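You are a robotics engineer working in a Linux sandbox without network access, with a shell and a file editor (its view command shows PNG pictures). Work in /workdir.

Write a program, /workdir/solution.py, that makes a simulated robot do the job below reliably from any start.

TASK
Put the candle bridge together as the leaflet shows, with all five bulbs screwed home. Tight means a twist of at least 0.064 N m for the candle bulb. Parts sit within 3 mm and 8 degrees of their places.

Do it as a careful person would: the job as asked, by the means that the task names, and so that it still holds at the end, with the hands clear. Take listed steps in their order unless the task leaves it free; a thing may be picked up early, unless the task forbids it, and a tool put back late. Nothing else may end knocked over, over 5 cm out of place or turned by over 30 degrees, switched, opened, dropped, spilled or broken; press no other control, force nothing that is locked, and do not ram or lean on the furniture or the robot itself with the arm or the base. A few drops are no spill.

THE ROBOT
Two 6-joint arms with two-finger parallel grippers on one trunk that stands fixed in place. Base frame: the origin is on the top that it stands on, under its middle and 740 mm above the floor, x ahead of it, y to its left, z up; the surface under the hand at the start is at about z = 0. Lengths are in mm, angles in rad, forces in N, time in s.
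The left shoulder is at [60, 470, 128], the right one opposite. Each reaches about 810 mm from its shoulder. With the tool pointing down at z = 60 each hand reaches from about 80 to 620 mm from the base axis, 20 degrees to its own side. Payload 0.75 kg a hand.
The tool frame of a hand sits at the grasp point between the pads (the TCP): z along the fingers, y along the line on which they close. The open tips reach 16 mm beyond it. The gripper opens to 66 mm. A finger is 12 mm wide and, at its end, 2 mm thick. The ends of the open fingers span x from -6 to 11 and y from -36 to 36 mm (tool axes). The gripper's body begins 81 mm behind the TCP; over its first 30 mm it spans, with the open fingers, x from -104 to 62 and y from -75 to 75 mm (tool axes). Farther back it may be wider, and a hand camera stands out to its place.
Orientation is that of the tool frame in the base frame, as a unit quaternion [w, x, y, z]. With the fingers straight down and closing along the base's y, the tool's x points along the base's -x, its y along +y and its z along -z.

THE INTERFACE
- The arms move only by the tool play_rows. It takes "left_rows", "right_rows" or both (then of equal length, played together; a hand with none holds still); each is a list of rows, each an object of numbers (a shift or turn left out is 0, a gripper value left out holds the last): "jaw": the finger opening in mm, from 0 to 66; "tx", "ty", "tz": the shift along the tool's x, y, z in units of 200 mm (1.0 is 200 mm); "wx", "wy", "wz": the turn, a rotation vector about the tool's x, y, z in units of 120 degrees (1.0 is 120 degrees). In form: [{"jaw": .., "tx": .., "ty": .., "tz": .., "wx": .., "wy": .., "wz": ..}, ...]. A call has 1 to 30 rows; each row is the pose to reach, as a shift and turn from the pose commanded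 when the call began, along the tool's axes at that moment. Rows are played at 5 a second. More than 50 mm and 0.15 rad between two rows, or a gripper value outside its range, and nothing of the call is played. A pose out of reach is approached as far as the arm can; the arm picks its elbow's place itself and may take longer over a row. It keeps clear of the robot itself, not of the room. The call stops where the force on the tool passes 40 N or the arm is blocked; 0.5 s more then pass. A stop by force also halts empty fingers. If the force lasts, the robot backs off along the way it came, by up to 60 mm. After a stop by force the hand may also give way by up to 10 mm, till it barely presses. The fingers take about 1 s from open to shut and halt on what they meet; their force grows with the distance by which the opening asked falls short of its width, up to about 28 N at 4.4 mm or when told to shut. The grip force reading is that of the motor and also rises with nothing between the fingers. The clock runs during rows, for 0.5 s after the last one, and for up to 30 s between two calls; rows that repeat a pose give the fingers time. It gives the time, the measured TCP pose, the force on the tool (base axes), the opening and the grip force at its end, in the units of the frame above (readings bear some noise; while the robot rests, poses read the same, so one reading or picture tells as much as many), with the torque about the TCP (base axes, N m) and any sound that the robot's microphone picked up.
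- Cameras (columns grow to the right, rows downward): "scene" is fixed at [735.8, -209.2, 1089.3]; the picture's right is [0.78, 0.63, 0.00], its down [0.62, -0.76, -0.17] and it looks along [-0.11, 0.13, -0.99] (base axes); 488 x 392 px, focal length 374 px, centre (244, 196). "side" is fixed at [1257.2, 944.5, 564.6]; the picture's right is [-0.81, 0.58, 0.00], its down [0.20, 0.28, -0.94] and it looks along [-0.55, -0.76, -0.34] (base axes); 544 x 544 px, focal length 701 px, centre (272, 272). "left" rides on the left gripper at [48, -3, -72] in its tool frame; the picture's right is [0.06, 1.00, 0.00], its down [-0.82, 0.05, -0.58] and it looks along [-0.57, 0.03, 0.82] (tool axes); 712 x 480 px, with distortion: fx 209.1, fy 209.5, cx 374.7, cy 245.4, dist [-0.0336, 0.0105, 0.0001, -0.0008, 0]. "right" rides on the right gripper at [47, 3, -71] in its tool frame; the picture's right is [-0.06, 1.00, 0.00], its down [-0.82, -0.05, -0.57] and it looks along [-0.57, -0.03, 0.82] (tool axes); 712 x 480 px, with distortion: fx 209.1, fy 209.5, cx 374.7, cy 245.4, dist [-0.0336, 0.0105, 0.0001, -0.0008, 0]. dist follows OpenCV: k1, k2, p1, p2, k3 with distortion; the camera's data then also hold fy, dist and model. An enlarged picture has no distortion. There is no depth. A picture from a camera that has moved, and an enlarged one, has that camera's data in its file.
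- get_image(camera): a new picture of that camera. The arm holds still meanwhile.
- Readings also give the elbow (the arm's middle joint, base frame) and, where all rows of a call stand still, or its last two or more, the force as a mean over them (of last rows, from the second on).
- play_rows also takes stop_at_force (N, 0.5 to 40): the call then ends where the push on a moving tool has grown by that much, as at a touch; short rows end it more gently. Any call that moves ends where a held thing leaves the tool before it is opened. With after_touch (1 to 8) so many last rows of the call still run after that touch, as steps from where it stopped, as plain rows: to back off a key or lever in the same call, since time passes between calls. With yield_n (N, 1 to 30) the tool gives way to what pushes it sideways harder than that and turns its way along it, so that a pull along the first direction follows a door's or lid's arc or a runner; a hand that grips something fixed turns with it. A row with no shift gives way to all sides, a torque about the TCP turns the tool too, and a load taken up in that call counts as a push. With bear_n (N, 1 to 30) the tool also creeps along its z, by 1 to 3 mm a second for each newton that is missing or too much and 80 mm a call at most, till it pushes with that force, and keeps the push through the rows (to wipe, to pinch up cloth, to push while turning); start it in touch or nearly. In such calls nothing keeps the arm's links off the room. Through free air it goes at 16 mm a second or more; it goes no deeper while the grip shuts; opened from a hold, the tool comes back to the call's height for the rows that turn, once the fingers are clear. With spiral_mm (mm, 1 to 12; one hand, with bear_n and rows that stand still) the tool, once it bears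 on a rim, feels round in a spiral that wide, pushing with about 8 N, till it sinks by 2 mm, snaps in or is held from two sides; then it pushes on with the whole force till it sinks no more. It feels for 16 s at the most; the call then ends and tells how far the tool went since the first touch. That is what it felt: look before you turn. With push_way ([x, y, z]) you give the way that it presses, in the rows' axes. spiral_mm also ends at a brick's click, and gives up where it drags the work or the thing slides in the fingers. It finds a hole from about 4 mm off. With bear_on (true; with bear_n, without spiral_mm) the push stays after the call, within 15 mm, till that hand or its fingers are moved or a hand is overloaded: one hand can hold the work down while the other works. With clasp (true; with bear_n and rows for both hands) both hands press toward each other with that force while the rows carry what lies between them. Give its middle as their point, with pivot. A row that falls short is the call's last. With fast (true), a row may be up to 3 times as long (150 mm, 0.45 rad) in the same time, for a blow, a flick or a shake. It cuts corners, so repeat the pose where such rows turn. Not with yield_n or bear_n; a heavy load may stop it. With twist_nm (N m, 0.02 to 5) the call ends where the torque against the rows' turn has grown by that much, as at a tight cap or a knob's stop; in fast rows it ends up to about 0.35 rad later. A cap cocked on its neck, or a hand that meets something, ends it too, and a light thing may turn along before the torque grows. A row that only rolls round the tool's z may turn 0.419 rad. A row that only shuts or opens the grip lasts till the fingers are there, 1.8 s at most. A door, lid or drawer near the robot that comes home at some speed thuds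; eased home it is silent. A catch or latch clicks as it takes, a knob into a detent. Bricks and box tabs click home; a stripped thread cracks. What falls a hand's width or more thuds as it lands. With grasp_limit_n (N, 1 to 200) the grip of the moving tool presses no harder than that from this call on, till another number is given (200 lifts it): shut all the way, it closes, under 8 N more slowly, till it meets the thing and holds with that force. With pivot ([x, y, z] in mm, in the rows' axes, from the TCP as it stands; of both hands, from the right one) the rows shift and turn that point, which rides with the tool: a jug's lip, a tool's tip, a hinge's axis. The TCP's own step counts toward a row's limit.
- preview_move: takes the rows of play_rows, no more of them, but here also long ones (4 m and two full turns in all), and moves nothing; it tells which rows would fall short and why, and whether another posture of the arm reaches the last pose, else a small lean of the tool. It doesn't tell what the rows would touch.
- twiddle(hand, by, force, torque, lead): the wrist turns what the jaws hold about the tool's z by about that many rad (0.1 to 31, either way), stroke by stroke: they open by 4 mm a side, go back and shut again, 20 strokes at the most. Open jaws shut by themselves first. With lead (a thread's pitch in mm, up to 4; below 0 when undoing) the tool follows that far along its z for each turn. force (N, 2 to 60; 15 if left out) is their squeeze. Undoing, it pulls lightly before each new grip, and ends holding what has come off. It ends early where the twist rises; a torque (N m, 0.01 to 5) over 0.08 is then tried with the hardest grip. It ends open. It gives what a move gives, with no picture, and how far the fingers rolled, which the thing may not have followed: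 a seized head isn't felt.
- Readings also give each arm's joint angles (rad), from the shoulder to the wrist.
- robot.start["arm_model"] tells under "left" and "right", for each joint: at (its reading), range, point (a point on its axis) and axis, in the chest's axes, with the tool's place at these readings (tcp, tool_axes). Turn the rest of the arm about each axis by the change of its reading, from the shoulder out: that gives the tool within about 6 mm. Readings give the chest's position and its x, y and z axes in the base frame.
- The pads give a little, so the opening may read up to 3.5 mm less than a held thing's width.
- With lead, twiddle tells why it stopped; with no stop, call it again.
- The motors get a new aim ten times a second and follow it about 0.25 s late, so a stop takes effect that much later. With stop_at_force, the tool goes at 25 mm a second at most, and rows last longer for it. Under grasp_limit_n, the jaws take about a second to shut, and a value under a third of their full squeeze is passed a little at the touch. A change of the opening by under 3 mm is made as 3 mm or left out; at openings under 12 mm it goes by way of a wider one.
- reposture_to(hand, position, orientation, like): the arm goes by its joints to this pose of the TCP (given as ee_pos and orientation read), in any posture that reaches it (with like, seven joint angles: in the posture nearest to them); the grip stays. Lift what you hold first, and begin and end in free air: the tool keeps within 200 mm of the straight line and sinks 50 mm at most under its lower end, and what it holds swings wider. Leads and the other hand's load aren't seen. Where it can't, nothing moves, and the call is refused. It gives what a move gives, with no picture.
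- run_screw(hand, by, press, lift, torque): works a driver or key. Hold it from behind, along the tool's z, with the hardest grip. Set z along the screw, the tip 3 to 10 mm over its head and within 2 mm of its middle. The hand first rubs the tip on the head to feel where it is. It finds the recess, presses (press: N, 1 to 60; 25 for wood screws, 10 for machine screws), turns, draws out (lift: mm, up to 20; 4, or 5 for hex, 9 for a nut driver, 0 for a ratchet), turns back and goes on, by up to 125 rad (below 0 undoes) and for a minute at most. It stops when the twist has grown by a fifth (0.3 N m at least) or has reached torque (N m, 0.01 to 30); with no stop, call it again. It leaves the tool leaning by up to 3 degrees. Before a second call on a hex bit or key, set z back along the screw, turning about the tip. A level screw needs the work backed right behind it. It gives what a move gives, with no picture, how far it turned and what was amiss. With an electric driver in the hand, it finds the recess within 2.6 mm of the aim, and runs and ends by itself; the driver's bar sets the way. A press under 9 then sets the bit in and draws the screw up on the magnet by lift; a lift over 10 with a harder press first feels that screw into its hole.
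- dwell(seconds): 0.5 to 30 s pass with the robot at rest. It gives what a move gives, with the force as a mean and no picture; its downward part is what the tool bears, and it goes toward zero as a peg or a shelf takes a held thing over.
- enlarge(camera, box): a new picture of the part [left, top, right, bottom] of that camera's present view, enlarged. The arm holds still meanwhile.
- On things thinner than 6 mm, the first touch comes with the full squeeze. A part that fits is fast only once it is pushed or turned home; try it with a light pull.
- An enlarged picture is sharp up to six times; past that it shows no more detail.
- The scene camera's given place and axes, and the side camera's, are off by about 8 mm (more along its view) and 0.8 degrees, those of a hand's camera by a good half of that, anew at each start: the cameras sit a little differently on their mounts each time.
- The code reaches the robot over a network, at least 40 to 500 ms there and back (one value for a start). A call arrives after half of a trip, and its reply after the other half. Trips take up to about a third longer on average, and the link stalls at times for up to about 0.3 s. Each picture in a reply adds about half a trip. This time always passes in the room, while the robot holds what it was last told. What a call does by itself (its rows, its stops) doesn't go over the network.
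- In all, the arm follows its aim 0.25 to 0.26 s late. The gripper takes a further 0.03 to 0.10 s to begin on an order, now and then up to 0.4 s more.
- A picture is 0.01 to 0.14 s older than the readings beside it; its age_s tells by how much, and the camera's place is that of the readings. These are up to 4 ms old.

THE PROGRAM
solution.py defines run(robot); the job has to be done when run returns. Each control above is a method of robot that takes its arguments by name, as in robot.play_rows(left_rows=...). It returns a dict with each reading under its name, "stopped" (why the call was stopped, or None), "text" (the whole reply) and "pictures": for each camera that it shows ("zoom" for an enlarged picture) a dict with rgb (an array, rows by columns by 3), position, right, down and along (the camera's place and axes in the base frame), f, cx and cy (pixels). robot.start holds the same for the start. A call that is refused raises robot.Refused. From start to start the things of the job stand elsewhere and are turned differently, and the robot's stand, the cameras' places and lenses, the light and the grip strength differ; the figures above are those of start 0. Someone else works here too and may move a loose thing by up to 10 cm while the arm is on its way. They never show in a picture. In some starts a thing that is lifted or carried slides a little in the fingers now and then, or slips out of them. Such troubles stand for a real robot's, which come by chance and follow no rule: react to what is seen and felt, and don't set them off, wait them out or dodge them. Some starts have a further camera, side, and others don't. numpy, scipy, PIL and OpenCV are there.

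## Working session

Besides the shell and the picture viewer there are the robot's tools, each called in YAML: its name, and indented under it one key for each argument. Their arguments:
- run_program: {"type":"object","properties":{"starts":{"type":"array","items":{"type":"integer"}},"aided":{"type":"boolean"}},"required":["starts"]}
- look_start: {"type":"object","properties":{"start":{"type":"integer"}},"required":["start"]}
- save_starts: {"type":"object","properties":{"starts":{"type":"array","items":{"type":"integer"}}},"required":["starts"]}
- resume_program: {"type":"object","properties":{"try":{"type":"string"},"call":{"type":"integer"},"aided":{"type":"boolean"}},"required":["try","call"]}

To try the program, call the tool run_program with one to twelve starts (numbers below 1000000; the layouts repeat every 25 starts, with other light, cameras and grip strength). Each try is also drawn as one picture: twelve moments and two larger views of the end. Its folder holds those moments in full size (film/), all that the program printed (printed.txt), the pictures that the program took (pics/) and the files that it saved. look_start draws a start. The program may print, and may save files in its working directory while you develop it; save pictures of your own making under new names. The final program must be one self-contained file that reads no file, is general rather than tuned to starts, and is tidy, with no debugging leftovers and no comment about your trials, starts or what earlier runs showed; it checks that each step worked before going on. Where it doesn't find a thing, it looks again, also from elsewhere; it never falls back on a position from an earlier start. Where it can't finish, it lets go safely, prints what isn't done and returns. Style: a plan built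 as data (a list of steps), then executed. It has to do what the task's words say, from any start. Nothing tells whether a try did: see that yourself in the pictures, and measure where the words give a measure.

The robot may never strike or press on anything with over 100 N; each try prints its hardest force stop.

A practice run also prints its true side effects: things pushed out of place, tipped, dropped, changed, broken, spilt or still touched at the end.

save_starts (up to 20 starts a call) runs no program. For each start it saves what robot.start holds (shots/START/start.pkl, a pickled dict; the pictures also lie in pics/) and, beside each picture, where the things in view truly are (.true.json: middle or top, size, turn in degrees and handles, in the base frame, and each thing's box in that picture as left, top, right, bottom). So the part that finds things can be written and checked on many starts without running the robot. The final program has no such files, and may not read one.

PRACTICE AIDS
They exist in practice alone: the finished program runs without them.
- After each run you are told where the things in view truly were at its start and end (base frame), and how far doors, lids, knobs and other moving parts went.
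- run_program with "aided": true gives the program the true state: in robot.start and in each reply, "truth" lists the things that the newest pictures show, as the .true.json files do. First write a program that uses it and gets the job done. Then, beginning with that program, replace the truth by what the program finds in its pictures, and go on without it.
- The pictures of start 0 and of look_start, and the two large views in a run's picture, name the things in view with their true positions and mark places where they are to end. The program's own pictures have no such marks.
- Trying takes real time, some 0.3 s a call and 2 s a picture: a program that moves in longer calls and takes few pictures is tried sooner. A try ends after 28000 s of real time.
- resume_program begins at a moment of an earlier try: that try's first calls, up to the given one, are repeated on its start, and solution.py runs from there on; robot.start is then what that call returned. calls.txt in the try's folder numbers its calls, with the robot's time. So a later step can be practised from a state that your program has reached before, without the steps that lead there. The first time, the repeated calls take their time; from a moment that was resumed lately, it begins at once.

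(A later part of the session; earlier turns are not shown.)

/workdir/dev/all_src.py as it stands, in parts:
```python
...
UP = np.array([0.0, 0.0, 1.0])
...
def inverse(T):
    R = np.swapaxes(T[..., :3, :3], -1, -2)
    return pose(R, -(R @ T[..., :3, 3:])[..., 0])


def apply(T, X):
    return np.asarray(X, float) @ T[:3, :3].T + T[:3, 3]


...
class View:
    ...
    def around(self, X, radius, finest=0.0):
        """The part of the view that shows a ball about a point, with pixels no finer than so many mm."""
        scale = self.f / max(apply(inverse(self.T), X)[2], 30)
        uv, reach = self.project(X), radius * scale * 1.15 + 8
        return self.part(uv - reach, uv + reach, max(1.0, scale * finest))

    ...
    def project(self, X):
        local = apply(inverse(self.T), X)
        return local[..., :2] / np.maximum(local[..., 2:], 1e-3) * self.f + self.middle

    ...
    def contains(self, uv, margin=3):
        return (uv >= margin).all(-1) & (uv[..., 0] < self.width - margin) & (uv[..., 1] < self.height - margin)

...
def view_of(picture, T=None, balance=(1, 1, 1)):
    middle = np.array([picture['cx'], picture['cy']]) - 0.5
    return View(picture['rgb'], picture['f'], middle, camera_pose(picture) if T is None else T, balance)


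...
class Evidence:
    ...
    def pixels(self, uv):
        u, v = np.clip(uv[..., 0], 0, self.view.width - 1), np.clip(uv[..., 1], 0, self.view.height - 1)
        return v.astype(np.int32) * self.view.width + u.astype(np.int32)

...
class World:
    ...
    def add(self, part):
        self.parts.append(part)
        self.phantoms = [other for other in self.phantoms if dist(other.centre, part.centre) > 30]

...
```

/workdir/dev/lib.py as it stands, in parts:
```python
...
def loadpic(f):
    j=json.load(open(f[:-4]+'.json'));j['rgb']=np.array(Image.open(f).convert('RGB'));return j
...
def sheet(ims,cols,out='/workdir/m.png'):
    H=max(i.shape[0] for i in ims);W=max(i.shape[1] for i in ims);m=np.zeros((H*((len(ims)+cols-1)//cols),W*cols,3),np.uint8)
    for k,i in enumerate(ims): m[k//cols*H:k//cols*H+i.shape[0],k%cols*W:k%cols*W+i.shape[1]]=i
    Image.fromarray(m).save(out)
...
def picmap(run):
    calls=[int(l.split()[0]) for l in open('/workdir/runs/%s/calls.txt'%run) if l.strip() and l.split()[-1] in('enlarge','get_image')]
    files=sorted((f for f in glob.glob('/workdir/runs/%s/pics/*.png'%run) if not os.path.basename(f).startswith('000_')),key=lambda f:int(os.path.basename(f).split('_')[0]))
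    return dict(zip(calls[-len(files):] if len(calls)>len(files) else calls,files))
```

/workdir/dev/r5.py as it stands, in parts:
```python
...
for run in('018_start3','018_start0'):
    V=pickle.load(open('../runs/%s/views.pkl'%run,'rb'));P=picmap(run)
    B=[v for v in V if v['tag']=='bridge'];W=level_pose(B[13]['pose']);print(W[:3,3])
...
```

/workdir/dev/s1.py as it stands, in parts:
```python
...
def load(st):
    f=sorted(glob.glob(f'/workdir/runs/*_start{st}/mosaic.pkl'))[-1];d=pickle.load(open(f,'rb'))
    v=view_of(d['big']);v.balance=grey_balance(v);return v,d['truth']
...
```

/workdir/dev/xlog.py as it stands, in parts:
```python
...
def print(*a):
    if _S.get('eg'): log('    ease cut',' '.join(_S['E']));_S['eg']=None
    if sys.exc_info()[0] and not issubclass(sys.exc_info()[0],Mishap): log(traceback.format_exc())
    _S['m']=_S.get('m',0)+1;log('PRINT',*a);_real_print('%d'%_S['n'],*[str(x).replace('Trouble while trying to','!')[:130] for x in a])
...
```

run_program:
  starts: [0,2,4,5,6,7,8,9,10,11]

```text
start 0: the program ran to its end; ended at 2423 s after 1291 calls; force stops 0; side effects: none; picture: runs/031_start0/film.png
truly, at the start (base frame, mm): candle bridge middle [460.0, 0.0, 79.0], turned 90.0 degrees; drip cup middle [662.0, -250.0, 15.0], turned 31.0 degrees; candle sleeve middle [343.0, -444.0, 10.0], turned 150.0 degrees; drip cup middle [584.0, -248.0, 14.0], turned 147.0 degrees; candle sleeve middle [579.0, -375.0, 42.0], turned 90.0 degrees; drip cup middle [515.0, -300.0, 18.0], turned 90.0 degrees; candle sleeve middle [480.0, -230.0, 28.0], turned -3.0 degrees; drip cup middle [423.0, -284.0, 18.0], turned -152.0 degrees; candle sleeve middle [423.0, -350.0, 42.0], turned 176.0 degrees; drip cup middle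 [309.0, -228.0, 6.0], turned -8.0 degrees; candle sleeve middle [314.0, -366.0, 30.0], turned 178.0 degrees; wooden tree middle [582.0, 207.0, 24.0], turned 65.0 degrees; wooden tree middle [561.0, 294.0, 32.0], turned 88.0 degrees; wooden tree middle [532.0, 209.0, 9.0], turned -2.0 degrees; wooden tree middle [601.0, 244.0, 24.0], turned -101.0 degrees; candle bulb middle [642.0, 209.0, 9.0], turned 1.0 degrees
truly, at the end (base frame, mm): candle bridge middle [454.0, -1.0, 79.0], turned 90.0 degrees; drip cup middle [433.0, -166.0, 51.0], turned -20.0 degrees; candle sleeve middle [433.0, 82.0, 102.0], turned 90.0 degrees; drip cup middle [434.0, 82.0, 75.0], turned 105.0 degrees; candle sleeve middle [433.0, -1.0, 126.0], turned 150.0 degrees; drip cup middle [434.0, 164.0, 51.0], turned 122.0 degrees; candle sleeve middle [435.0, 164.0, 78.0], turned -55.0 degrees; drip cup middle [433.0, -1.0, 99.0], turned -21.0 degrees; candle sleeve middle [432.0, -166.0, 78.0], turned -169.0 degrees; drip cup middle [434.0, -83.0, 75.0], turned -8.0 degrees; candle sleeve middle [433.0, -84.0, 102.0], turned -163.0 degrees; wooden tree middle [484.0, 41.0, 33.0], turned -52.0 degrees; wooden tree middle [484.0, -43.0, 33.0], turned 136.0 degrees; wooden tree middle [485.0, -126.0, 33.0], turned -165.0 degrees; wooden tree middle [485.0, 124.0, 33.0], turned -131.0 degrees; candle bulb middle [434.0, 164.0, 127.0], turned -120.0 degrees
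1291 END cpu71 seated [4, 5, 5, 5] checked 19 tight 5

start 2: the program ran to its end; ended at 2708 s after 1420 calls; force stops 0; side effects: none; picture: runs/031_start2/film.png
truly, at the start (base frame, mm): candle bridge middle [464.0, -81.0, 79.0], turned 91.0 degrees; drip cup middle [664.0, -350.0, 15.0], turned 67.0 degrees; candle sleeve middle [433.0, -504.0, 42.0], turned -160.0 degrees; drip cup middle [567.0, -415.0, 18.0], turned 111.0 degrees; candle sleeve middle [579.0, -475.0, 42.0], turned 90.0 degrees; drip cup middle [523.0, -357.0, 18.0], turned 85.0 degrees; candle sleeve middle [539.0, -493.0, 42.0], turned -126.0 degrees; drip cup middle [451.0, -400.0, 18.0], turned 90.0 degrees; candle sleeve middle [421.0, -455.0, 42.0], turned -113.0 degrees; drip cup middle [343.0, -333.0, 6.0], turned -168.0 degrees; candle sleeve middle [331.0, -465.0, 30.0], turned -100.0 degrees; wooden tree middle [611.0, 190.0, 32.0], turned 90.0 degrees; wooden tree middle [601.0, 115.0, 24.0], turned -70.0 degrees; wooden tree middle [483.0, 190.0, 32.0], turned 90.0 degrees; wooden tree middle [419.0, 190.0, 32.0], turned 90.0 degrees; candle bulb middle [482.0, 334.0, 9.0], turned 161.0 degrees
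truly, at the end (base frame, mm): candle bridge middle [455.0, -85.0, 79.0], turned 92.0 degrees; drip cup middle [430.0, 79.0, 51.0], turned 43.0 degrees; candle sleeve middle [434.0, -86.0, 126.0], turned -95.0 degrees; drip cup middle [435.0, -86.0, 99.0], turned -167.0 degrees; candle sleeve middle [430.0, 79.0, 78.0], turned -136.0 degrees; drip cup middle [433.0, -4.0, 75.0], turned 114.0 degrees; candle sleeve middle [432.0, -4.0, 102.0], turned -52.0 degrees; drip cup middle [438.0, -169.0, 75.0], turned 123.0 degrees; candle sleeve middle [441.0, -251.0, 78.0], turned -78.0 degrees; drip cup middle [440.0, -251.0, 51.0], turned -125.0 degrees; candle sleeve middle [438.0, -168.0, 102.0], turned -48.0 degrees; wooden tree middle [490.0, -209.0, 33.0], turned 162.0 degrees; wooden tree middle [487.0, -127.0, 33.0], turned -38.0 degrees; wooden tree middle [482.0, 40.0, 33.0], turned -12.0 degrees; wooden tree middle [484.0, -43.0, 33.0], turned 164.0 degrees; candle bulb middle [437.0, -169.0, 151.0], turned 96.0 degrees
197 ! put a tree in place 2: the tree does not go in
1420 END cpu78 seated [4, 5, 5, 5] checked 19 tight 5

start 4: the program ran to its end; ended at 2586 s after 1261 calls; force stops 0; side effects: none; picture: runs/031_start4/film.png
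truly, at the start (base frame, mm): candle bridge middle [432.0, -86.0, 79.0], turned 90.0 degrees; drip cup middle [690.0, -463.0, 12.0], turned -83.0 degrees; candle sleeve middle [636.0, -411.0, 42.0], turned -91.0 degrees; drip cup middle [579.0, -400.0, 18.0], turned 90.0 degrees; candle sleeve middle [574.0, -332.0, 30.0], turned -177.0 degrees; drip cup middle [523.0, -359.0, 18.0], turned 160.0 degrees; candle sleeve middle [539.0, -493.0, 42.0], turned 174.0 degrees; drip cup middle [451.0, -400.0, 18.0], turned 90.0 degrees; candle sleeve middle [453.0, -327.0, 23.0], turned 158.0 degrees; drip cup middle [313.0, -396.0, 6.0], turned -120.0 degrees; candle sleeve middle [365.0, -324.0, 10.0], turned 5.0 degrees; wooden tree middle [605.0, 203.0, 32.0], turned 88.0 degrees; wooden tree middle [565.0, 111.0, 24.0], turned -93.0 degrees; wooden tree middle [541.0, 144.0, 24.0], turned -6.0 degrees; wooden tree middle [413.0, 208.0, 32.0], turned 88.0 degrees; candle bulb middle [628.0, 112.0, 9.0], turned -4.0 degrees
truly, at the end (base frame, mm): candle bridge middle [423.0, -87.0, 79.0], turned 91.0 degrees; drip cup middle [404.0, -170.0, 75.0], turned -9.0 degrees; candle sleeve middle [400.0, 78.0, 78.0], turned -71.0 degrees; drip cup middle [401.0, -5.0, 75.0], turned 135.0 degrees; candle sleeve middle [403.0, -87.0, 126.0], turned 41.0 degrees; drip cup middle [405.0, -252.0, 51.0], turned -147.0 degrees; candle sleeve middle [402.0, -5.0, 102.0], turned -131.0 degrees; drip cup middle [400.0, 78.0, 51.0], turned 46.0 degrees; candle sleeve middle [404.0, -169.0, 102.0], turned -130.0 degrees; drip cup middle [403.0, -88.0, 99.0], turned -87.0 degrees; candle sleeve middle [404.0, -252.0, 78.0], turned -63.0 degrees; wooden tree middle [452.0, 39.0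, 33.0], turned 13.0 degrees; wooden tree middle [455.0, -212.0, 33.0], turned -44.0 degrees; wooden tree middle [454.0, -128.0, 33.0], turned 77.0 degrees; wooden tree middle [453.0, -45.0, 33.0], turned 119.0 degrees; candle bulb middle [400.0, 78.0, 127.0], turned 178.0 degrees
270 ! put a cup in place 5: a cup is not where it was
446 ! put a cup in place 1: a cup is not where it was
581 ! put a sleeve in place 3: the right arm was stopped: stopped in row 6 (right hand): the held thing left the tool; the commanded p
1261 END cpu82 seated [4, 5, 5, 5] checked 19 tight 5

start 5: the program ran to its end; ended at 2555 s after 1413 calls; force stops 0; side effects: none; picture: runs/031_start5/film.png
truly, at the start (base frame, mm): candle bridge middle [451.0, 3.0, 79.0], turned 88.0 degrees; drip cup middle [603.0, -487.0, 6.0], turned -101.0 degrees; candle sleeve middle [493.0, -457.0, 10.0], turned 1.0 degrees; drip cup middle [579.0, -300.0, 18.0], turned 90.0 degrees; candle sleeve middle [577.0, -238.0, 30.0], turned 108.0 degrees; drip cup middle [515.0, -300.0, 18.0], turned 90.0 degrees; candle sleeve middle [431.0, -321.0, 42.0], turned -152.0 degrees; drip cup middle [459.0, -258.0, 18.0], turned -65.0 degrees; candle sleeve middle [530.0, -347.0, 42.0], turned -12.0 degrees; drip cup middle [307.0, -246.0, 6.0], turned -142.0 degrees; candle sleeve middle [369.0, -373.0, 42.0], turned -155.0 degrees; wooden tree middle [611.0, 290.0, 32.0], turned 90.0 degrees; wooden tree middle [501.0, 235.0, 17.0], turned -68.0 degrees; wooden tree middle [539.0, 240.0, 24.0], turned -160.0 degrees; wooden tree middle [419.0, 290.0, 32.0], turned 90.0 degrees; candle bulb middle [561.0, 406.0, 28.0], turned 123.0 degrees
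truly, at the end (base frame, mm): candle bridge middle [452.0, 1.0, 79.0], turned 88.0 degrees; drip cup middle [438.0, 167.0, 51.0], turned -99.0 degrees; candle sleeve middle [427.0, -163.0, 78.0], turned 42.0 degrees; drip cup middle [430.0, -81.0, 75.0], turned 119.0 degrees; candle sleeve middle [438.0, 167.0, 78.0], turned 119.0 degrees; drip cup middle [427.0, -163.0, 51.0], turned 78.0 degrees; candle sleeve middle [430.0, -81.0, 102.0], turned -98.0 degrees; drip cup middle [432.0, 2.0, 99.0], turned -79.0 degrees; candle sleeve middle [432.0, 2.0, 126.0], turned -46.0 degrees; drip cup middle [435.0, 84.0, 75.0], turned 120.0 degrees; candle sleeve middle [435.0, 84.0, 102.0], turned 126.0 degrees; wooden tree middle [478.0, -125.0, 33.0], turned 123.0 degrees; wooden tree middle [487.0, 125.0, 33.0], turned -77.0 degrees; wooden tree middle [481.0, -42.0, 33.0], turned -76.0 degrees; wooden tree middle [484.0, 42.0, 33.0], turned 133.0 degrees; candle bulb middle [437.0, 167.0, 127.0], turned -49.0 degrees
433 ! put a cup in place 4: the fingers do not get round a cup
443 ! put a cup in place 4: the fingers do not get round a cup
605 ! put a sleeve in place 5: a sleeve is not where it was
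773 ! put a sleeve in place 1: a sleeve is not where it was
1413 END cpu90 seated [4, 5, 5, 5] checked 19 tight 5

start 6: the program ran to its end; ended at 2054 s after 1247 calls; force stops 0; side effects: none; picture: runs/031_start6/film.png
truly, at the start (base frame, mm): candle bridge middle [460.0, 0.0, 79.0], turned 90.0 degrees; drip cup middle [688.0, -309.0, 12.0], turned 176.0 degrees; candle sleeve middle [591.0, -462.0, 10.0], turned 174.0 degrees; drip cup middle [578.0, -263.0, 18.0], turned 73.0 degrees; candle sleeve middle [579.0, -375.0, 42.0], turned 90.0 degrees; drip cup middle [515.0, -300.0, 18.0], turned 90.0 degrees; candle sleeve middle [488.0, -376.0, 42.0], turned -68.0 degrees; drip cup middle [451.0, -300.0, 18.0], turned 90.0 degrees; candle sleeve middle [493.0, -229.0, 27.0], turned 118.0 degrees; drip cup middle [340.0, -318.0, 12.0], turned 28.0 degrees; candle sleeve middle [302.0, -257.0, 30.0], turned 175.0 degrees; wooden tree middle [596.0, 217.0, 24.0], turned -118.0 degrees; wooden tree middle [547.0, 290.0, 32.0], turned 90.0 degrees; wooden tree middle [483.0, 290.0, 32.0], turned 90.0 degrees; wooden tree middle [427.0, 245.0, 24.0], turned -84.0 degrees; candle bulb middle [645.0, 408.0, 28.0], turned 3.0 degrees
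truly, at the end (base frame, mm): candle bridge middle [462.0, 0.0, 79.0], turned 90.0 degrees; drip cup middle [442.0, -165.0, 51.0], turned -114.0 degrees; candle sleeve middle [442.0, -165.0, 78.0], turned -42.0 degrees; drip cup middle [443.0, 83.0, 75.0], turned -157.0 degrees; candle sleeve middle [443.0, 83.0, 102.0], turned 61.0 degrees; drip cup middle [442.0, -82.0, 75.0], turned 118.0 degrees; candle sleeve middle [443.0, 1.0, 126.0], turned -58.0 degrees; drip cup middle [443.0, 0.0, 99.0], turned 143.0 degrees; candle sleeve middle [443.0, 165.0, 78.0], turned 86.0 degrees; drip cup middle [443.0, 165.0, 51.0], turned -94.0 degrees; candle sleeve middle [442.0, -82.0, 102.0], turned 147.0 degrees; wooden tree middle [493.0, -42.0, 33.0], turned -103.0 degrees; wooden tree middle [493.0, 42.0, 33.0], turned 85.0 degrees; wooden tree middle [492.0, -125.0, 33.0], turned 86.0 degrees; wooden tree middle [493.0, 125.0, 33.0], turned -120.0 degrees; candle bulb middle [442.0, 83.0, 151.0], turned 15.0 degrees
1247 END cpu70 seated [4, 5, 5, 5] checked 19 tight 5

start 7: the program ran to its end; ended at 2095 s after 1408 calls; force stops 0; side effects: none; picture: runs/031_start7/film.png
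truly, at the start (base frame, mm): candle bridge middle [457.0, -106.0, 79.0], turned 92.0 degrees; drip cup middle [673.0, -417.0, 18.0], turned 8.0 degrees; candle sleeve middle [635.0, -500.0, 42.0], turned -73.0 degrees; drip cup middle [575.0, -359.0, 18.0], turned -158.0 degrees; candle sleeve middle [579.0, -475.0, 42.0], turned 90.0 degrees; drip cup middle [515.0, -400.0, 18.0], turned 90.0 degrees; candle sleeve middle [405.0, -490.0, 42.0], turned 55.0 degrees; drip cup middle [461.0, -383.0, 18.0], turned 179.0 degrees; candle sleeve middle [443.0, -448.0, 42.0], turned 39.0 degrees; drip cup middle [316.0, -376.0, 6.0], turned -68.0 degrees; candle sleeve middle [335.0, -470.0, 30.0], turned -78.0 degrees; wooden tree middle [599.0, 124.0, 24.0], turned 113.0 degrees; wooden tree middle [547.0, 209.0, 32.0], turned 89.0 degrees; wooden tree middle [546.0, 106.0, 24.0], turned 139.0 degrees; wooden tree middle [419.0, 211.0, 32.0], turned 89.0 degrees; candle bulb middle [682.0, 164.0, 28.0], turned -132.0 degrees
truly, at the end (base frame, mm): candle bridge middle [454.0, -109.0, 79.0], turned 93.0 degrees; drip cup middle [424.0, 55.0, 51.0], turned 108.0 degrees; candle sleeve middle [429.0, -28.0, 102.0], turned -16.0 degrees; drip cup middle [429.0, -28.0, 75.0], turned -118.0 degrees; candle sleeve middle [424.0, 54.0, 78.0], turned 60.0 degrees; drip cup middle [434.0, -110.0, 99.0], turned 119.0 degrees; candle sleeve middle [434.0, -110.0, 126.0], turned 94.0 degrees; drip cup middle [444.0, -276.0, 51.0], turned -178.0 degrees; candle sleeve middle [445.0, -275.0, 78.0], turned 63.0 degrees; drip cup middle [439.0, -192.0, 75.0], turned -54.0 degrees; candle sleeve middle [439.0, -193.0, 102.0], turned -41.0 degrees; wooden tree middle [482.0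, -65.0, 33.0], turned -170.0 degrees; wooden tree middle [493.0, -232.0, 33.0], turned 168.0 degrees; wooden tree middle [487.0, -149.0, 33.0], turned -162.0 degrees; wooden tree middle [477.0, 17.0, 33.0], turned -94.0 degrees; candle bulb middle [429.0, -28.0, 151.0], turned -149.0 degrees
641 ! put a sleeve in place 5: a sleeve is not where it was
1408 END cpu82 seated [4, 5, 5, 5] checked 19 tight 5

start 8: the program ran to its end; ended at 2525 s after 1528 calls; force stops 0; side effects: none; picture: runs/031_start8/film.png
truly, at the start (base frame, mm): candle bridge middle [460.0, 0.0, 79.0], turned 90.0 degrees; drip cup middle [659.0, -261.0, 18.0], turned 159.0 degrees; candle sleeve middle [724.0, -399.0, 10.0], turned 84.0 degrees; drip cup middle [593.0, -320.0, 18.0], turned -163.0 degrees; candle sleeve middle [579.0, -375.0, 42.0], turned 90.0 degrees; drip cup middle [515.0, -300.0, 18.0], turned 90.0 degrees; candle sleeve middle [401.0, -301.0, 42.0], turned -85.0 degrees; drip cup middle [451.0, -300.0, 18.0], turned 90.0 degrees; candle sleeve middle [508.0, -233.0, 29.0], turned -147.0 degrees; drip cup middle [346.0, -297.0, 13.0], turned -23.0 degrees; candle sleeve middle [302.0, -349.0, 30.0], turned 89.0 degrees; wooden tree middle [598.0, 214.0, 24.0], turned 64.0 degrees; wooden tree middle [547.0, 305.0, 32.0], turned 90.0 degrees; wooden tree middle [483.0, 305.0, 32.0], turned 90.0 degrees; wooden tree middle [553.0, 241.0, 24.0], turned 119.0 degrees; candle bulb middle [653.0, 258.0, 28.0], turned 87.0 degrees
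truly, at the end (base frame, mm): candle bridge middle [462.0, 0.0, 79.0], turned 90.0 degrees; drip cup middle [444.0, -165.0, 51.0], turned -176.0 degrees; candle sleeve middle [443.0, -82.0, 102.0], turned -11.0 degrees; drip cup middle [442.0, 83.0, 75.0], turned -28.0 degrees; candle sleeve middle [442.0, 165.0, 78.0], turned 49.0 degrees; drip cup middle [443.0, -82.0, 75.0], turned 101.0 degrees; candle sleeve middle [443.0, -165.0, 78.0], turned -69.0 degrees; drip cup middle [442.0, 0.0, 99.0], turned -141.0 degrees; candle sleeve middle [442.0, 83.0, 102.0], turned -127.0 degrees; drip cup middle [442.0, 166.0, 51.0], turned -143.0 degrees; candle sleeve middle [443.0, 0.0, 126.0], turned -6.0 degrees; wooden tree middle [494.0, -41.0, 33.0], turned 95.0 degrees; wooden tree middle [493.0, 126.0, 33.0], turned 105.0 degrees; wooden tree middle [493.0, 43.0, 33.0], turned 106.0 degrees; wooden tree middle [494.0, -125.0, 33.0], turned 136.0 degrees; candle bulb middle [441.0, 165.0, 127.0], turned -19.0 degrees
444 ! put a cup in place 4: a cup is not where it was
537 ! put a cup in place 3: the fingers do not get round a cup
545 ! put a cup in place 3: the fingers do not get round a cup
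547 ! put a cup in place 3: a cup is not where it was
652 SEARCH cup
1528 END cpu93 seated [4, 5, 5, 5] checked 19 tight 5

start 9: the program ran to its end; ended at 2070 s after 1383 calls; force stops 0; side effects: none; picture: runs/031_start9/film.png
truly, at the start (base frame, mm): candle bridge middle [451.0, -8.0, 79.0], turned 89.0 degrees; drip cup middle [676.0, -318.0, 18.0], turned -31.0 degrees; candle sleeve middle [475.0, -458.0, 10.0], turned -180.0 degrees; drip cup middle [586.0, -266.0, 18.0], turned 112.0 degrees; candle sleeve middle [587.0, -352.0, 42.0], turned 159.0 degrees; drip cup middle [503.0, -271.0, 18.0], turned 14.0 degrees; candle sleeve middle [545.0, -372.0, 42.0], turned -139.0 degrees; drip cup middle [429.0, -326.0, 18.0], turned 112.0 degrees; candle sleeve middle [491.0, -378.0, 42.0], turned -105.0 degrees; drip cup middle [323.0, -278.0, 6.0], turned 165.0 degrees; candle sleeve middle [326.0, -370.0, 30.0], turned -13.0 degrees; wooden tree middle [611.0, 290.0, 32.0], turned 90.0 degrees; wooden tree middle [610.0, 232.0, 24.0], turned 9.0 degrees; wooden tree middle [547.0, 209.0, 24.0], turned 123.0 degrees; wooden tree middle [474.0, 232.0, 13.0], turned -161.0 degrees; candle bulb middle [643.0, 360.0, 38.0], turned 90.0 degrees
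truly, at the end (base frame, mm): candle bridge middle [448.0, -13.0, 79.0], turned 89.0 degrees; drip cup middle [430.0, 70.0, 75.0], turned -15.0 degrees; candle sleeve middle [431.0, 152.0, 78.0], turned 48.0 degrees; drip cup middle [427.0, -178.0, 51.0], turned 141.0 degrees; candle sleeve middle [430.0, 70.0, 102.0], turned -87.0 degrees; drip cup middle [431.0, 152.0, 51.0], turned 134.0 degrees; candle sleeve middle [427.0, -178.0, 78.0], turned -106.0 degrees; drip cup middle [429.0, -13.0, 99.0], turned 115.0 degrees; candle sleeve middle [429.0, -12.0, 126.0], turned -154.0 degrees; drip cup middle [428.0, -95.0, 75.0], turned 171.0 degrees; candle sleeve middle [428.0, -95.0, 102.0], turned 10.0 degrees; wooden tree middle [478.0, -138.0, 33.0], turned 134.0 degrees; wooden tree middle [481.0, 112.0, 33.0], turned -57.0 degrees; wooden tree middle [479.0, -56.0, 33.0], turned -166.0 degrees; wooden tree middle [480.0, 29.0, 33.0], turned -166.0 degrees; candle bulb middle [428.0, -13.0, 175.0], turned 86.0 degrees
237 ! put a tree in place 3: the tree does not go in
891 ! put a bulb in place 1: the bulb is not seen in the hand
1383 END cpu78 seated [4, 5, 5, 5] checked 19 tight 5

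start 10: the program ran to its end; ended at 1844 s after 1180 calls; force stops 0; side effects: none; picture: runs/031_start10/film.png
truly, at the start (base frame, mm): candle bridge middle [410.0, -50.0, 79.0], turned 90.0 degrees; drip cup middle [607.0, -375.0, 18.0], turned 60.0 degrees; candle sleeve middle [614.0, -440.0, 42.0], turned 50.0 degrees; drip cup middle [529.0, -350.0, 18.0], turned 90.0 degrees; candle sleeve middle [529.0, -425.0, 42.0], turned 90.0 degrees; drip cup middle [470.0, -323.0, 18.0], turned -45.0 degrees; candle sleeve middle [462.0, -398.0, 42.0], turned 169.0 degrees; drip cup middle [409.0, -374.0, 18.0], turned -67.0 degrees; candle sleeve middle [385.0, -279.0, 28.0], turned 154.0 degrees; drip cup middle [347.0, -370.0, 18.0], turned -104.0 degrees; candle sleeve middle [257.0, -380.0, 10.0], turned -99.0 degrees; wooden tree middle [552.0, 273.0, 32.0], turned 93.0 degrees; wooden tree middle [488.0, 270.0, 32.0], turned 93.0 degrees; wooden tree middle [497.0, 159.0, 24.0], turned -79.0 degrees; wooden tree middle [360.0, 263.0, 32.0], turned 93.0 degrees; candle bulb middle [613.0, 231.0, 28.0], turned 3.0 degrees
truly, at the end (base frame, mm): candle bridge middle [407.0, -51.0, 79.0], turned 90.0 degrees; drip cup middle [386.0, 114.0, 51.0], turned -172.0 degrees; candle sleeve middle [387.0, -216.0, 78.0], turned 85.0 degrees; drip cup middle [388.0, -216.0, 51.0], turned 117.0 degrees; candle sleeve middle [386.0, -133.0, 102.0], turned 129.0 degrees; drip cup middle [387.0, 32.0, 75.0], turned -3.0 degrees; candle sleeve middle [385.0, 114.0, 78.0], turned -31.0 degrees; drip cup middle [386.0, -51.0, 99.0], turned -30.0 degrees; candle sleeve middle [386.0, -51.0, 126.0], turned 96.0 degrees; drip cup middle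 [386.0, -133.0, 75.0], turned -76.0 degrees; candle sleeve middle [386.0, 31.0, 102.0], turned -90.0 degrees; wooden tree middle [438.0, -176.0, 33.0], turned 135.0 degrees; wooden tree middle [480.0, 71.0, 9.0], turned -87.0 degrees; wooden tree middle [438.0, -93.0, 33.0], turned -13.0 degrees; wooden tree middle [438.0, -9.0, 33.0], turned 136.0 degrees; candle bulb middle [387.0, -216.0, 127.0], turned 4.0 degrees
360 ! put a cup in place 3: the grip on a cup reads 0.0 mm
442 ! put a cup in place 1: a cup is not where it was
1180 END cpu72 seated [4, 5, 5, 5] checked 19 tight 5

start 11: the program ran to its end; ended at 2139 s after 1390 calls; force stops 0; side effects: none; picture: runs/031_start11/film.png
truly, at the start (base frame, mm): candle bridge middle [388.0, -62.0, 79.0], turned 88.0 degrees; drip cup middle [630.0, -341.0, 15.0], turned 124.0 degrees; candle sleeve middle [610.0, -454.0, 42.0], turned -60.0 degrees; drip cup middle [529.0, -350.0, 18.0], turned 90.0 degrees; candle sleeve middle [529.0, -425.0, 42.0], turned 90.0 degrees; drip cup middle [465.0, -350.0, 18.0], turned 90.0 degrees; candle sleeve middle [486.0, -416.0, 42.0], turned 130.0 degrees; drip cup middle [395.0, -384.0, 18.0], turned 108.0 degrees; candle sleeve middle [448.0, -411.0, 42.0], turned 95.0 degrees; drip cup middle [267.0, -316.0, 6.0], turned -87.0 degrees; candle sleeve middle [333.0, -323.0, 42.0], turned 65.0 degrees; wooden tree middle [418.0, 181.0, 9.0], turned 1.0 degrees; wooden tree middle [519.0, 166.0, 24.0], turned 8.0 degrees; wooden tree middle [480.0, 170.0, 24.0], turned -152.0 degrees; wooden tree middle [369.0, 240.0, 32.0], turned 90.0 degrees; candle bulb middle [355.0, 381.0, 9.0], turned 8.0 degrees
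truly, at the end (base frame, mm): candle bridge middle [390.0, -64.0, 79.0], turned 88.0 degrees; drip cup middle [375.0, 101.0, 51.0], turned 170.0 degrees; candle sleeve middle [375.0, 101.0, 78.0], turned 78.0 degrees; drip cup middle [373.0, 19.0, 75.0], turned 167.0 degrees; candle sleeve middle [372.0, 19.0, 102.0], turned 127.0 degrees; drip cup middle [368.0, -146.0, 75.0], turned 83.0 degrees; candle sleeve middle [370.0, -64.0, 126.0], turned 173.0 degrees; drip cup middle [366.0, -229.0, 51.0], turned 103.0 degrees; candle sleeve middle [368.0, -146.0, 102.0], turned 132.0 degrees; drip cup middle [370.0, -64.0, 99.0], turned -69.0 degrees; candle sleeve middle [365.0, -228.0, 78.0], turned 74.0 degrees; wooden tree middle [424.0, 60.0, 33.0], turned -48.0 degrees; wooden tree middle [419.0, -107.0, 33.0], turned 80.0 degrees; wooden tree middle [417.0, -190.0, 33.0], turned -82.0 degrees; wooden tree middle [422.0, -23.0, 33.0], turned 139.0 degrees; candle bulb middle [367.0, -146.0, 151.0], turned 86.0 degrees
357 ! put a cup in place 4: the right arm was stopped: stopped in row 6 (right hand): the held thing left the tool; the commanded pose
1390 END cpu83 seated [4, 5, 5, 5] checked 19 tight 5
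```

View /workdir/runs/031_start10/film.png

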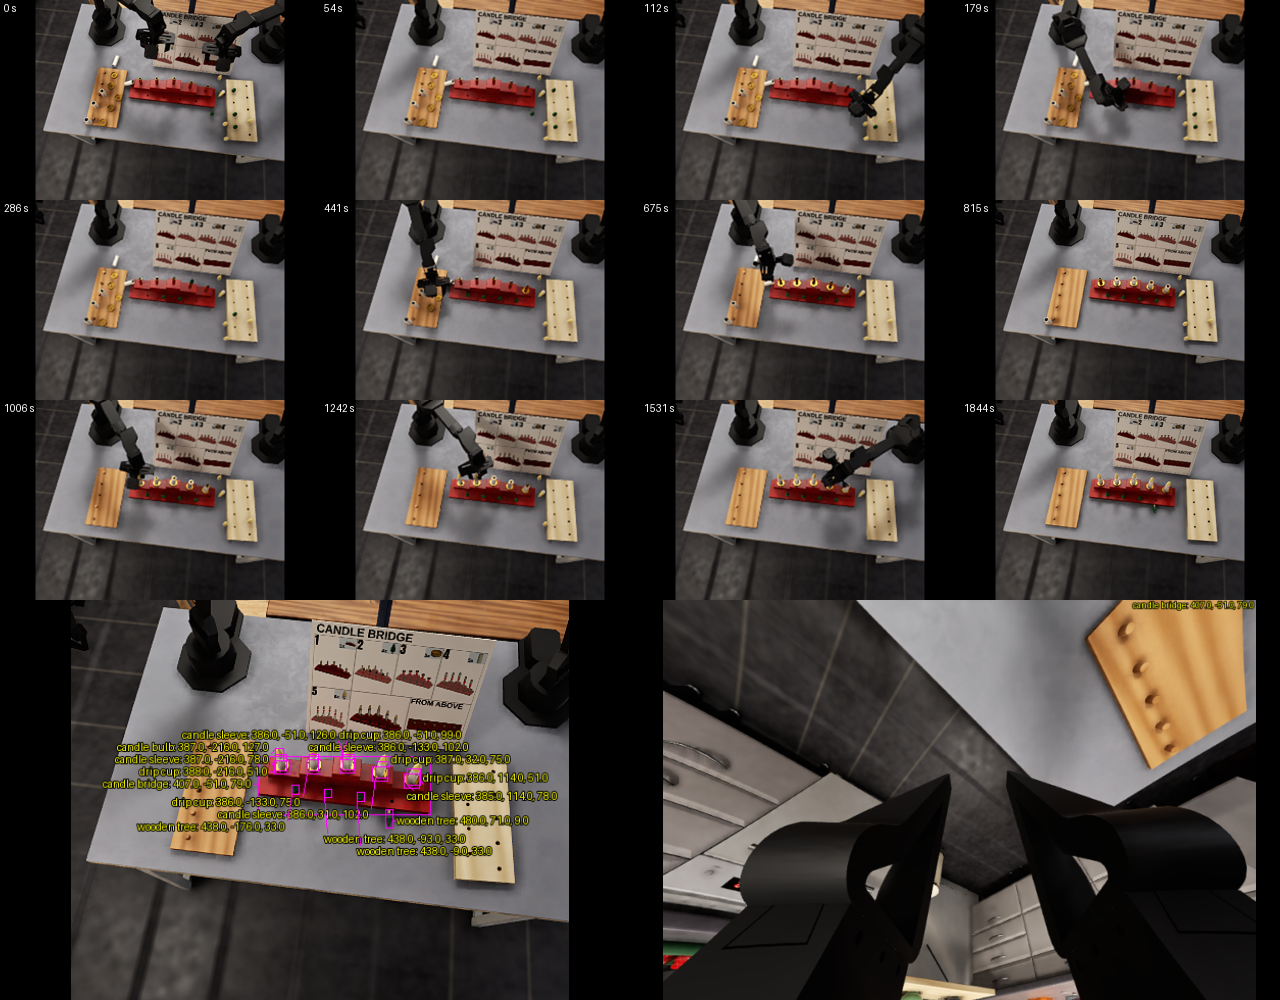

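```bash
cd /workdir; cp -r src src_v3; grep -E "TAKE|INSERT|SETDOWN|PRINT|SURVEY|INSPECT|seats.*tree|SCREW" runs/031_start10/log.txt | sed 's/  */ /g' | cut -c1-110 | head -44; grep -A12 "SURVEY" runs/031_start10/log.txt | grep tree | sed 's/  */ /g'
```

```text
 18 9 SURVEY {'bridge': ([423.0, -46.0], -0.5), 'rack': ([475.0, -382.0], -0.7), 'stand': ([470.0, 307.0], 2.7
 49 93 TAKE left tree [511.4 163.1 23.6] tilt0 h20/24 jaw32 > bridge[-20 82] 5.1 cpu10
 64 116 INSERT tree bridge[-20 82] h22/25 jaw32 q [-0.9 0.4 1.3 -0. 1.1 -0.1]
 85 137 check_seats tree n84 f0.83 l0.82 [-0.4 -0.6 -0.4] 0.8
 85 137 seats [('tree', True, 0)]
 85 137 TAKE right tree [403.2 36.1 145. ] tilt0 h20/35 jaw32 > bridge[ 31 -42] 2.3 cpu12
 99 162 INSERT tree bridge[ 31 -42] h20/36 jaw32 q [ 0.6 0.9 1. 0.6 1.5 -1.9]
 120 185 check_seats tree n88 f0.82 l0.74 [-0.3 0.1 0.1] 1.6
 120 185 seats [('tree', True, 0)]
 120 185 TAKE left tree [375.9 267.3 31.6] tilt0 h24/55 jaw32 > bridge[31 42] 3.5 cpu14
 137 213 INSERT tree bridge[31 42] h24/55 jaw32 q [-0.6 1. 0.9 -1. 1.3 1.7]
 161 237 check_seats tree n84 f0.80 l0.69 [-0.7 0. -1.1] 1.1
 161 237 seats [('tree', True, 0)]
 161 237 TAKE left tree [566.8 276.4 31.6] tilt0 h20/12 jaw32 > bridge[-20 82] 5.1 cpu16
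 175 256 INSERT tree bridge[-20 82] h20/11 jaw32 q [-0.9 0.6 1. -0. 1.4 0. ]
 197 279 check_seats tree n80 f0.78 l0.73 [-1.2 0.6 -0.4] 1.1
 197 279 seats [('tree', True, 0)]
 197 279 TAKE right tree [401.8 37.5 145. ] tilt1 h20/35 jaw32 > bridge[ 31 -125] 2.3 cpu18
 212 304 INSERT tree bridge[ 31 -125] h19/35 jaw32 q [ 0.4 0.7 1.3 0.6 1.4 -2. ]
 233 327 check_seats tree n84 f0.82 l0.75 [-0.1 -0.1 0.1] 1.4
 233 327 seats [('tree', True, 0)]
 233 327 TAKE left tree [503.7 273.4 31.6] tilt0 h20/0 jaw32 > bridge[ 31 125] 2.2 cpu20
 247 350 INSERT tree bridge[ 31 125] h20/0 jaw32 q [-0.8 0.8 1. -0. 1.4 2.4]
 273 379 check_seats tree n76 f0.70 l0.50 [-0.2 0.1 0.8] 0.5
 273 379 seats [('tree', True, 0)]
 273 379 TAKE right cup [ 616.6 -373.9 17.8] tilt0 h9/45 jaw50 > bridge[-20 165] 3.4 cpu23
 288 405 INSERT cup bridge[-20 165] h10/46 jaw50 q [ 1. 0.7 1.1 0.1 0.6 -0.2]
 311 429 TAKE right cup [ 480.2 -319.9 17.8] tilt0 h9/24 jaw50 > bridge[-20 82] 2.3 cpu25
 325 448 INSERT cup bridge[-20 82] h9/24 jaw50 q [ 1. 0.6 1. -0. 1.1 -0. ]
 348 473 TAKE right cup [ 538. -346.6 17.8] tilt0 h9/12 jaw50 > bridge[-20 0] 2.2 cpu27
 360 490 PRINT Trouble while trying to put a cup in place 3: the grip on a cup reads 0.0 mm
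 361 491 TAKE right cup [ 419. -370.2 17.8] tilt0 h9/12 jaw50 > bridge[-20 0] 2.2 cpu28
 375 507 INSERT cup bridge[-20 0] h8/11 jaw50 q [ 0.9 0.5 1.1 -0. 1.4 -0. ]
 401 533 TAKE right cup [ 356.4 -366. 17.8] tilt0 h9/0 jaw50 > bridge[-20 -82] 2.2 cpu29
 415 551 INSERT cup bridge[-20 -82] h8/0 jaw50 q [ 0.8 0.5 1.2 -0. 1.5 -0. ]
 440 576 TAKE right cup [ 538.8 -347.8 17.3] tilt0 h9/0 jaw50 > bridge[ -20 -165] 2.2 cpu31
 442 581 PRINT Trouble while trying to put a cup in place 1: a cup is not where it was
 442 581 TAKE right cup [ 587.6 -332.4 17.8] tilt0 h9/0 jaw50 > bridge[ -20 -165] 2.2 cpu32
 456 596 INSERT cup bridge[ -20 -165] h7/0 jaw50 q [ 0.7 0.3 1.6 -0. 1.3 0. ]
 480 619 TAKE right sleeve [ 537.8 -422.8 42. ] tilt0 h48/45 jaw35 > bridge[-20 165] 2.4 cpu34
 482 627 TAKE right sleeve [ 472.7 -394.8 42. ] tilt0 h48/45 jaw35 > bridge[-20 165] 2.5 cpu35
 496 642 INSERT sleeve bridge[-20 165] h49/46 jaw35 q [ 1.1 0.7 1.1 -0. 0.6 -0. ]
 519 668 TAKE right sleeve [ 401.4 -276.7 37.5] tilt56 h48/55 jaw35 > bridge[-20 82] 2.4 cpu37
 521 675 TAKE right sleeve [ 268.1 -373.9 11. ] tilt90 h48/55 jaw35 > bridge[-20 82] 2.5 cpu38
 18 9 tree [567. 276. 32.] tilt0 0.72
 18 9 tree [376. 267. 32.] tilt0 0.70
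```

```bash
cd /workdir/dev; cat > crop.py <<'EOF'
"""crop.py run x y z from to : crops about a bridge-frame point"""
from lib import *
run=sys.argv[1];X=np.array(list(map(float,sys.argv[2:5])));a,b=map(int,sys.argv[5:7])
V=pickle.load(open('../runs/%s/views.pkl'%run,'rb'));P=picmap(run);ims=[];seen=set();B=None
for v in V:
    if v['tag']=='bridge': B=v['pose']
    if v['n'] in seen or not a<=v['n']<=b or B is None: continue
    seen.add(v['n']);view=view_of(loadpic(P[v['n']]),v['T']);W=apply(B,X)
    if apply(inverse(view.T),W)[2]<30 or not view.contains(view.project(W),0): continue
    im=cv2.resize(view.around(W,45).pixels[...,::-1],(110,110));cv2.putText(im,str(v['n']),(2,12),0,.45,(0,255,255));ims.append(im)
print(len(ims));ims=ims[::max(1,len(ims)//30+1)];sheet(ims,10)
EOF
python3 crop.py 031_start10 31 125 40 800 1200; cd ..; grep -E "TAKE|INSERT|SETDOWN|PRINT|SURVEY|INSPECT|SCREW|stroke|REPLY" runs/031_start10/log.txt | sed 's/  */ /g' | cut -c1-110 | tail -17
```

```text
18
 937 1324 SCREW bridge[-20 0]
 937 1324 stroke right h18/0 from -144 arc 328
 983 1454 REPLY stopped in row 16 (right hand): the torque grew by the amount asked; the commanded pose is now
 991 1465 REPLY stopped in row 4 (right hand): the torque grew by the amount asked; the commanded pose is now 
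 996 1470 TAKE left bulb [556.2 227.9 28. ] tilt0 h17/12 jaw32 > bridge[-20 82] 2.5 cpu63
1012 1497 INSERT bulb bridge[-20 82] h17/12 jaw32 q [-0.9 0.6 1. -0.1 1.4 0.1]
1026 1513 SCREW bridge[-20 82]
1026 1513 stroke left h19/15 from -336 arc 164
1077 1642 REPLY stopped in row 26 (left hand): the torque grew by the amount asked; the commanded pose is now 
1086 1655 REPLY stopped in row 4 (left hand): the torque grew by the amount asked; the commanded pose is now t
1091 1660 TAKE left bulb [392.3 210.8 9.2] tilt90 h23/78r3 jaw25 > bridge[-20 165] 5.8 cpu68
1105 1678 INSERT bulb bridge[-20 165] h22/78 jaw32 q [-0.4 0.8 1.2 -1.3 1.9 2.1]
1122 1700 SCREW bridge[-20 165]
1122 1700 stroke left h18/0 from -243 arc 328
1164 1819 REPLY stopped in row 17 (left hand): the torque grew by the amount asked; the commanded pose is now 
1174 1832 REPLY stopped in row 5 (left hand): the torque grew by the amount asked; the commanded pose is now t
1180 1843 PRINT END cpu72 seated [4, 5, 5, 5] checked 19 tight 5
```

View /workdir/m.png

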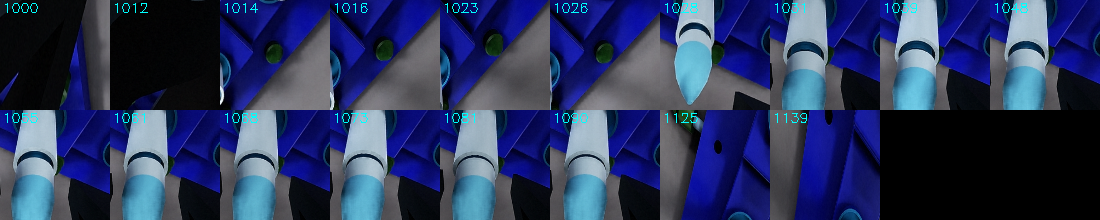

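```bash
cd /workdir/dev; sed -i 's/\.pixels\[\.\.\.,::-1\]/.pixels/' crop.py; W=200 dev_=1 ./L 031_start10 1091 1125 | grep -v "update\|pinpoint" | cut -c1-200; cat > t1.py <<'EOF'
from lib import *
np.set_printoptions(precision=0,suppress=True,linewidth=200)
V=pickle.load(open('../runs/031_start10/views.pkl','rb'))
for v in V:
    if v['tag']=='bridge' and 1100<v['n']<1126:
        top=apply(v['pose'],(31,125,np.float64(56)));l=apply(inverse(v['tool']),top)
        print(v['n'],'tool',v['tool'][:3,3],'z',v['tool'][:3,2]*100,'tree top in tool',l,'mid',apply(inverse(v['tool']),top-20*UP))
EOF
python3 t1.py | uniq -w4
```

```text
1091 1660 TAKE left bulb [392.3 210.8 9.2] tilt90 h23/78r3 jaw25 > bridge[-20 165] 5.8 cpu68
1102 1675 ease 17.4/0.8/2/0 11.9/0.5/1/2 7.3/0.1/1/0 1.8/0.5/2/0 -0.2/0.4/2/1 -0.4/0.8/0/1 miss [-0.5 0.6 -0.3] F [-0.7, 0.9, 0.8]
1103 1677 grip 0 16.5 Tq [0.07, -0.08, 0.05] F [-0.8, -1.0, 0.5]
1105 1678 check_grip bulb n137 f0.77 l0.66 [ 0.6 0.2 -0.4] 0.3
1105 1678 INSERT bulb bridge[-20 165] h22/78 jaw32 q [-0.4 0.8 1.2 -1.3 1.9 2.1]
1107 1685 check_grip bulb n81 f0.69 l0.60 [-0.4 -0.1 -0.1] 1.1
1107 1685 bridge n358 f0.75 l0.62 [ 0.5 -2. 0.1] [-0.2 0.2 0.3]
1109 1688 check_grip bulb n99 f0.73 l0.59 [-0.1 -0. 0. ] 0.3
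1109 1688 bridge n200 f0.72 l0.52 [-0.2 1.4 -0.1] [-0.2 0.1 -0.1]
1118 1697 ease 10.6/0.7/1/2 8.0/0.8/2/2 6.1/0.7/1/1 4.4/0.8/2/2 1.8/0.7/2/2 0.8/0.9/2/0 -1.2/1.6/1/0 -1.3/1.7/1/1 miss [ 1.7 0.2 -1.3] F [1.1, -1.5, 1.0]
1119 1697 check_grip bulb n84 f0.68 l0.43 [ 0.3 0.4 -0.3] 0.8
1119 1697 let go, foot off rest [ 0.4 2. -0.9] F [1.1, -1.5, 1.0]
1119 1697 before opening Tq [0.02, 0.1, -0.1] F [1.1, -1.5, 1.0]
1120 1698 grip 32 32.5 Tq [0.01, 0.01, -0.03] F [0.2, 0.1, 0.2]
1122 1700 bridge n171 f0.74 l0.63 [-1. 1.1 -0.5] [-0.3 -0.2 -0.1]
1122 1700 check_seats bulb n102 f0.79 l0.70 [ 1.1 0.9 -0. ] 0.4
1122 1700 seats [('bulb', True, 0)]
1122 1700 SCREW bridge[-20 165]
1122 1700 stroke left h18/0 from -243 arc 328
1125 1712 bridge n226 f0.80 l0.56 [-0.4 2. -1.1] [ 0.1 -0.1 -0.3]
1125 1712 bulb_depth bulb n72 f0.78 l0.63 [ 0.2 -0.1 1. ] 0.2
1125 1712 depth 3.20 [399.9 118.4 107.7]
1107 tool [452. 172. 194.] z [-70. -68. -21.] tree top in tool [121.  68.  93.] mid [141.  68.  98.]
1109 tool [406. 124. 155.] z [-71. -68. -19.] tree top in tool [98. 65. 19.] mid [117.  65.  23.]
1122 tool [406. 127. 181.] z [-70. -69. -21.] tree top in tool [121.  67.  30.] mid [141.  67.  34.]
1125 tool [399. 120. 175.] z [   0.    0. -100.] tree top in tool [ 60. -28. 120.] mid [ 61. -28. 140.]
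```

```bash
cd /workdir/dev; cat lib.py | head -40; grep -E "CAL|SURVEY" ../runs/031_start10/log.txt | sed 's/  */ /g' | cut -c1-260; sed -n '1090,1126p' ../runs/031_start10/calls.txt | awk '{printf "%s:%s:%s ",$1,$2,substr($4,1,1)}'
```

```text
import glob,os,pickle,json,sys,time
os.environ['OPENBLAS_NUM_THREADS']='1'
exec(compile(''.join(open(f).read() for f in sorted(glob.glob('/workdir/src/*.py'))),'/workdir/dev/all_src.py','exec'))
open('/workdir/dev/all_src.py','w').write(''.join(open(f).read() for f in sorted(glob.glob('/workdir/src/*.py'))))
np.set_printoptions(precision=2,suppress=True,linewidth=170)
from PIL import Image
def loadpic(f):
    j=json.load(open(f[:-4]+'.json'));j['rgb']=np.array(Image.open(f).convert('RGB'));return j
def draw(view,groups,scale=1,screens=(),text='',spacing=5):
    im=cv2.resize(np.clip(view.rgb,0,255).astype(np.uint8),None,fx=scale,fy=scale,interpolation=cv2.INTER_CUBIC if scale>=1 else cv2.INTER_AREA)
    for solids,col in groups:
        o=Outline(view,solids,screens,spacing/scale)
        for u in o.uv: cv2.circle(im,tuple(np.round(((u+.5)*scale-.5)*16).astype(int)),14,col,-1,cv2.LINE_AA,4)
    cv2.putText(im,text,(4,14),0,.5,(0,0,0),3);cv2.putText(im,text,(4,14),0,.5,(0,255,255),1)
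    return im
def sheet(ims,cols,out='/workdir/m.png'):
    H=max(i.shape[0] for i in ims);W=max(i.shape[1] for i in ims);m=np.zeros((H*((len(ims)+cols-1)//cols),W*cols,3),np.uint8)
    for k,i in enumerate(ims): m[k//cols*H:k//cols*H+i.shape[0],k%cols*W:k%cols*W+i.shape[1]]=i
    Image.fromarray(m).save(out)
def readpose(r,h):
    q=r[h+'_orientation'];return pose(Rotation.from_quat([q[1],q[2],q[3],q[0]]).as_matrix(),r[h+'_ee_pos'])

def picmap(run):
    calls=[int(l.split()[0]) for l in open('/workdir/runs/%s/calls.txt'%run) if l.strip() and l.split()[-1] in('enlarge','get_image')]
    files=sorted((f for f in glob.glob('/workdir/runs/%s/pics/*.png'%run) if not os.path.basename(f).startswith('000_')),key=lambda f:int(os.path.basename(f).split('_')[0]))
    return dict(zip(calls[-len(files):] if len(calls)>len(files) else calls,files))
 18 9 SURVEY {'bridge': ([423.0, -46.0], -0.5), 'rack': ([475.0, -382.0], -0.7), 'stand': ([470.0, 307.0], 2.7), 'leaflet': ([275.0, 43.0], -1.2), 'edge': ([695.0, 0.0], 0.0)} [4, 5, 5, 5]
 33 48 CAL left [-24.2 8.8 -7.8 40.6 -48.7 -5.9 -1.1 3.8 1.8 3.7 -0.5 -0.9 7.2 7. -0.6 2.8 -2.7] [ 98. 101.7 100.5]
 49 93 CAL right [-13.8 2.4 -3.2 13. -31.3 26.4 2.4 -2.7 -2.5 -9. 0.3 1.9 2.2 6.1 -1.1 0.1 -1. ] [ 97.2 101.7 101.4]
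 655 814 SURVEY {'bridge': ([423.0, -46.0], -0.5), 'rack': ([475.0, -382.0], -0.7), 'stand': ([470.0, 307.0], 2.7), 'leaflet': ([275.0, 43.0], -1.2), 'edge': ([695.0, 0.0], 0.0)} [0, 0, 1, 5]
1090:1658.8:e 1091:1660.8:p 1092:1666.2:p 1093:1666.2:e 1094:1668.4:p 1095:1668.5:e 1096:1670.3:p 1097:1671.2:p 1098:1672.2:p 1099:1673.1:p 1100:1674.1:p 1101:1675.0:p 1102:1675.8:p 1103:1677.1:p 1104:1678.9:p 1105:1678.9:e 1106:1685.8:p 1107:1685.8:e 1108:1688.2:p 1109:1688.2:e 1110:1690.0:p 1111:1691.0:p 1112:1691.9:p 1113:1692.9:p 1114:1693.8:p 1115:1694.8:p 1116:1695.7:p 1117:1696.7:p 1118:1697.4:p 1119:1697.5:e 1120:1698.7:p 1121:1700.5:p 1122:1700.5:e 1123:1707.7:p 1124:1712.8:p 1125:1712.9:e 1126:1714.4:p 
```

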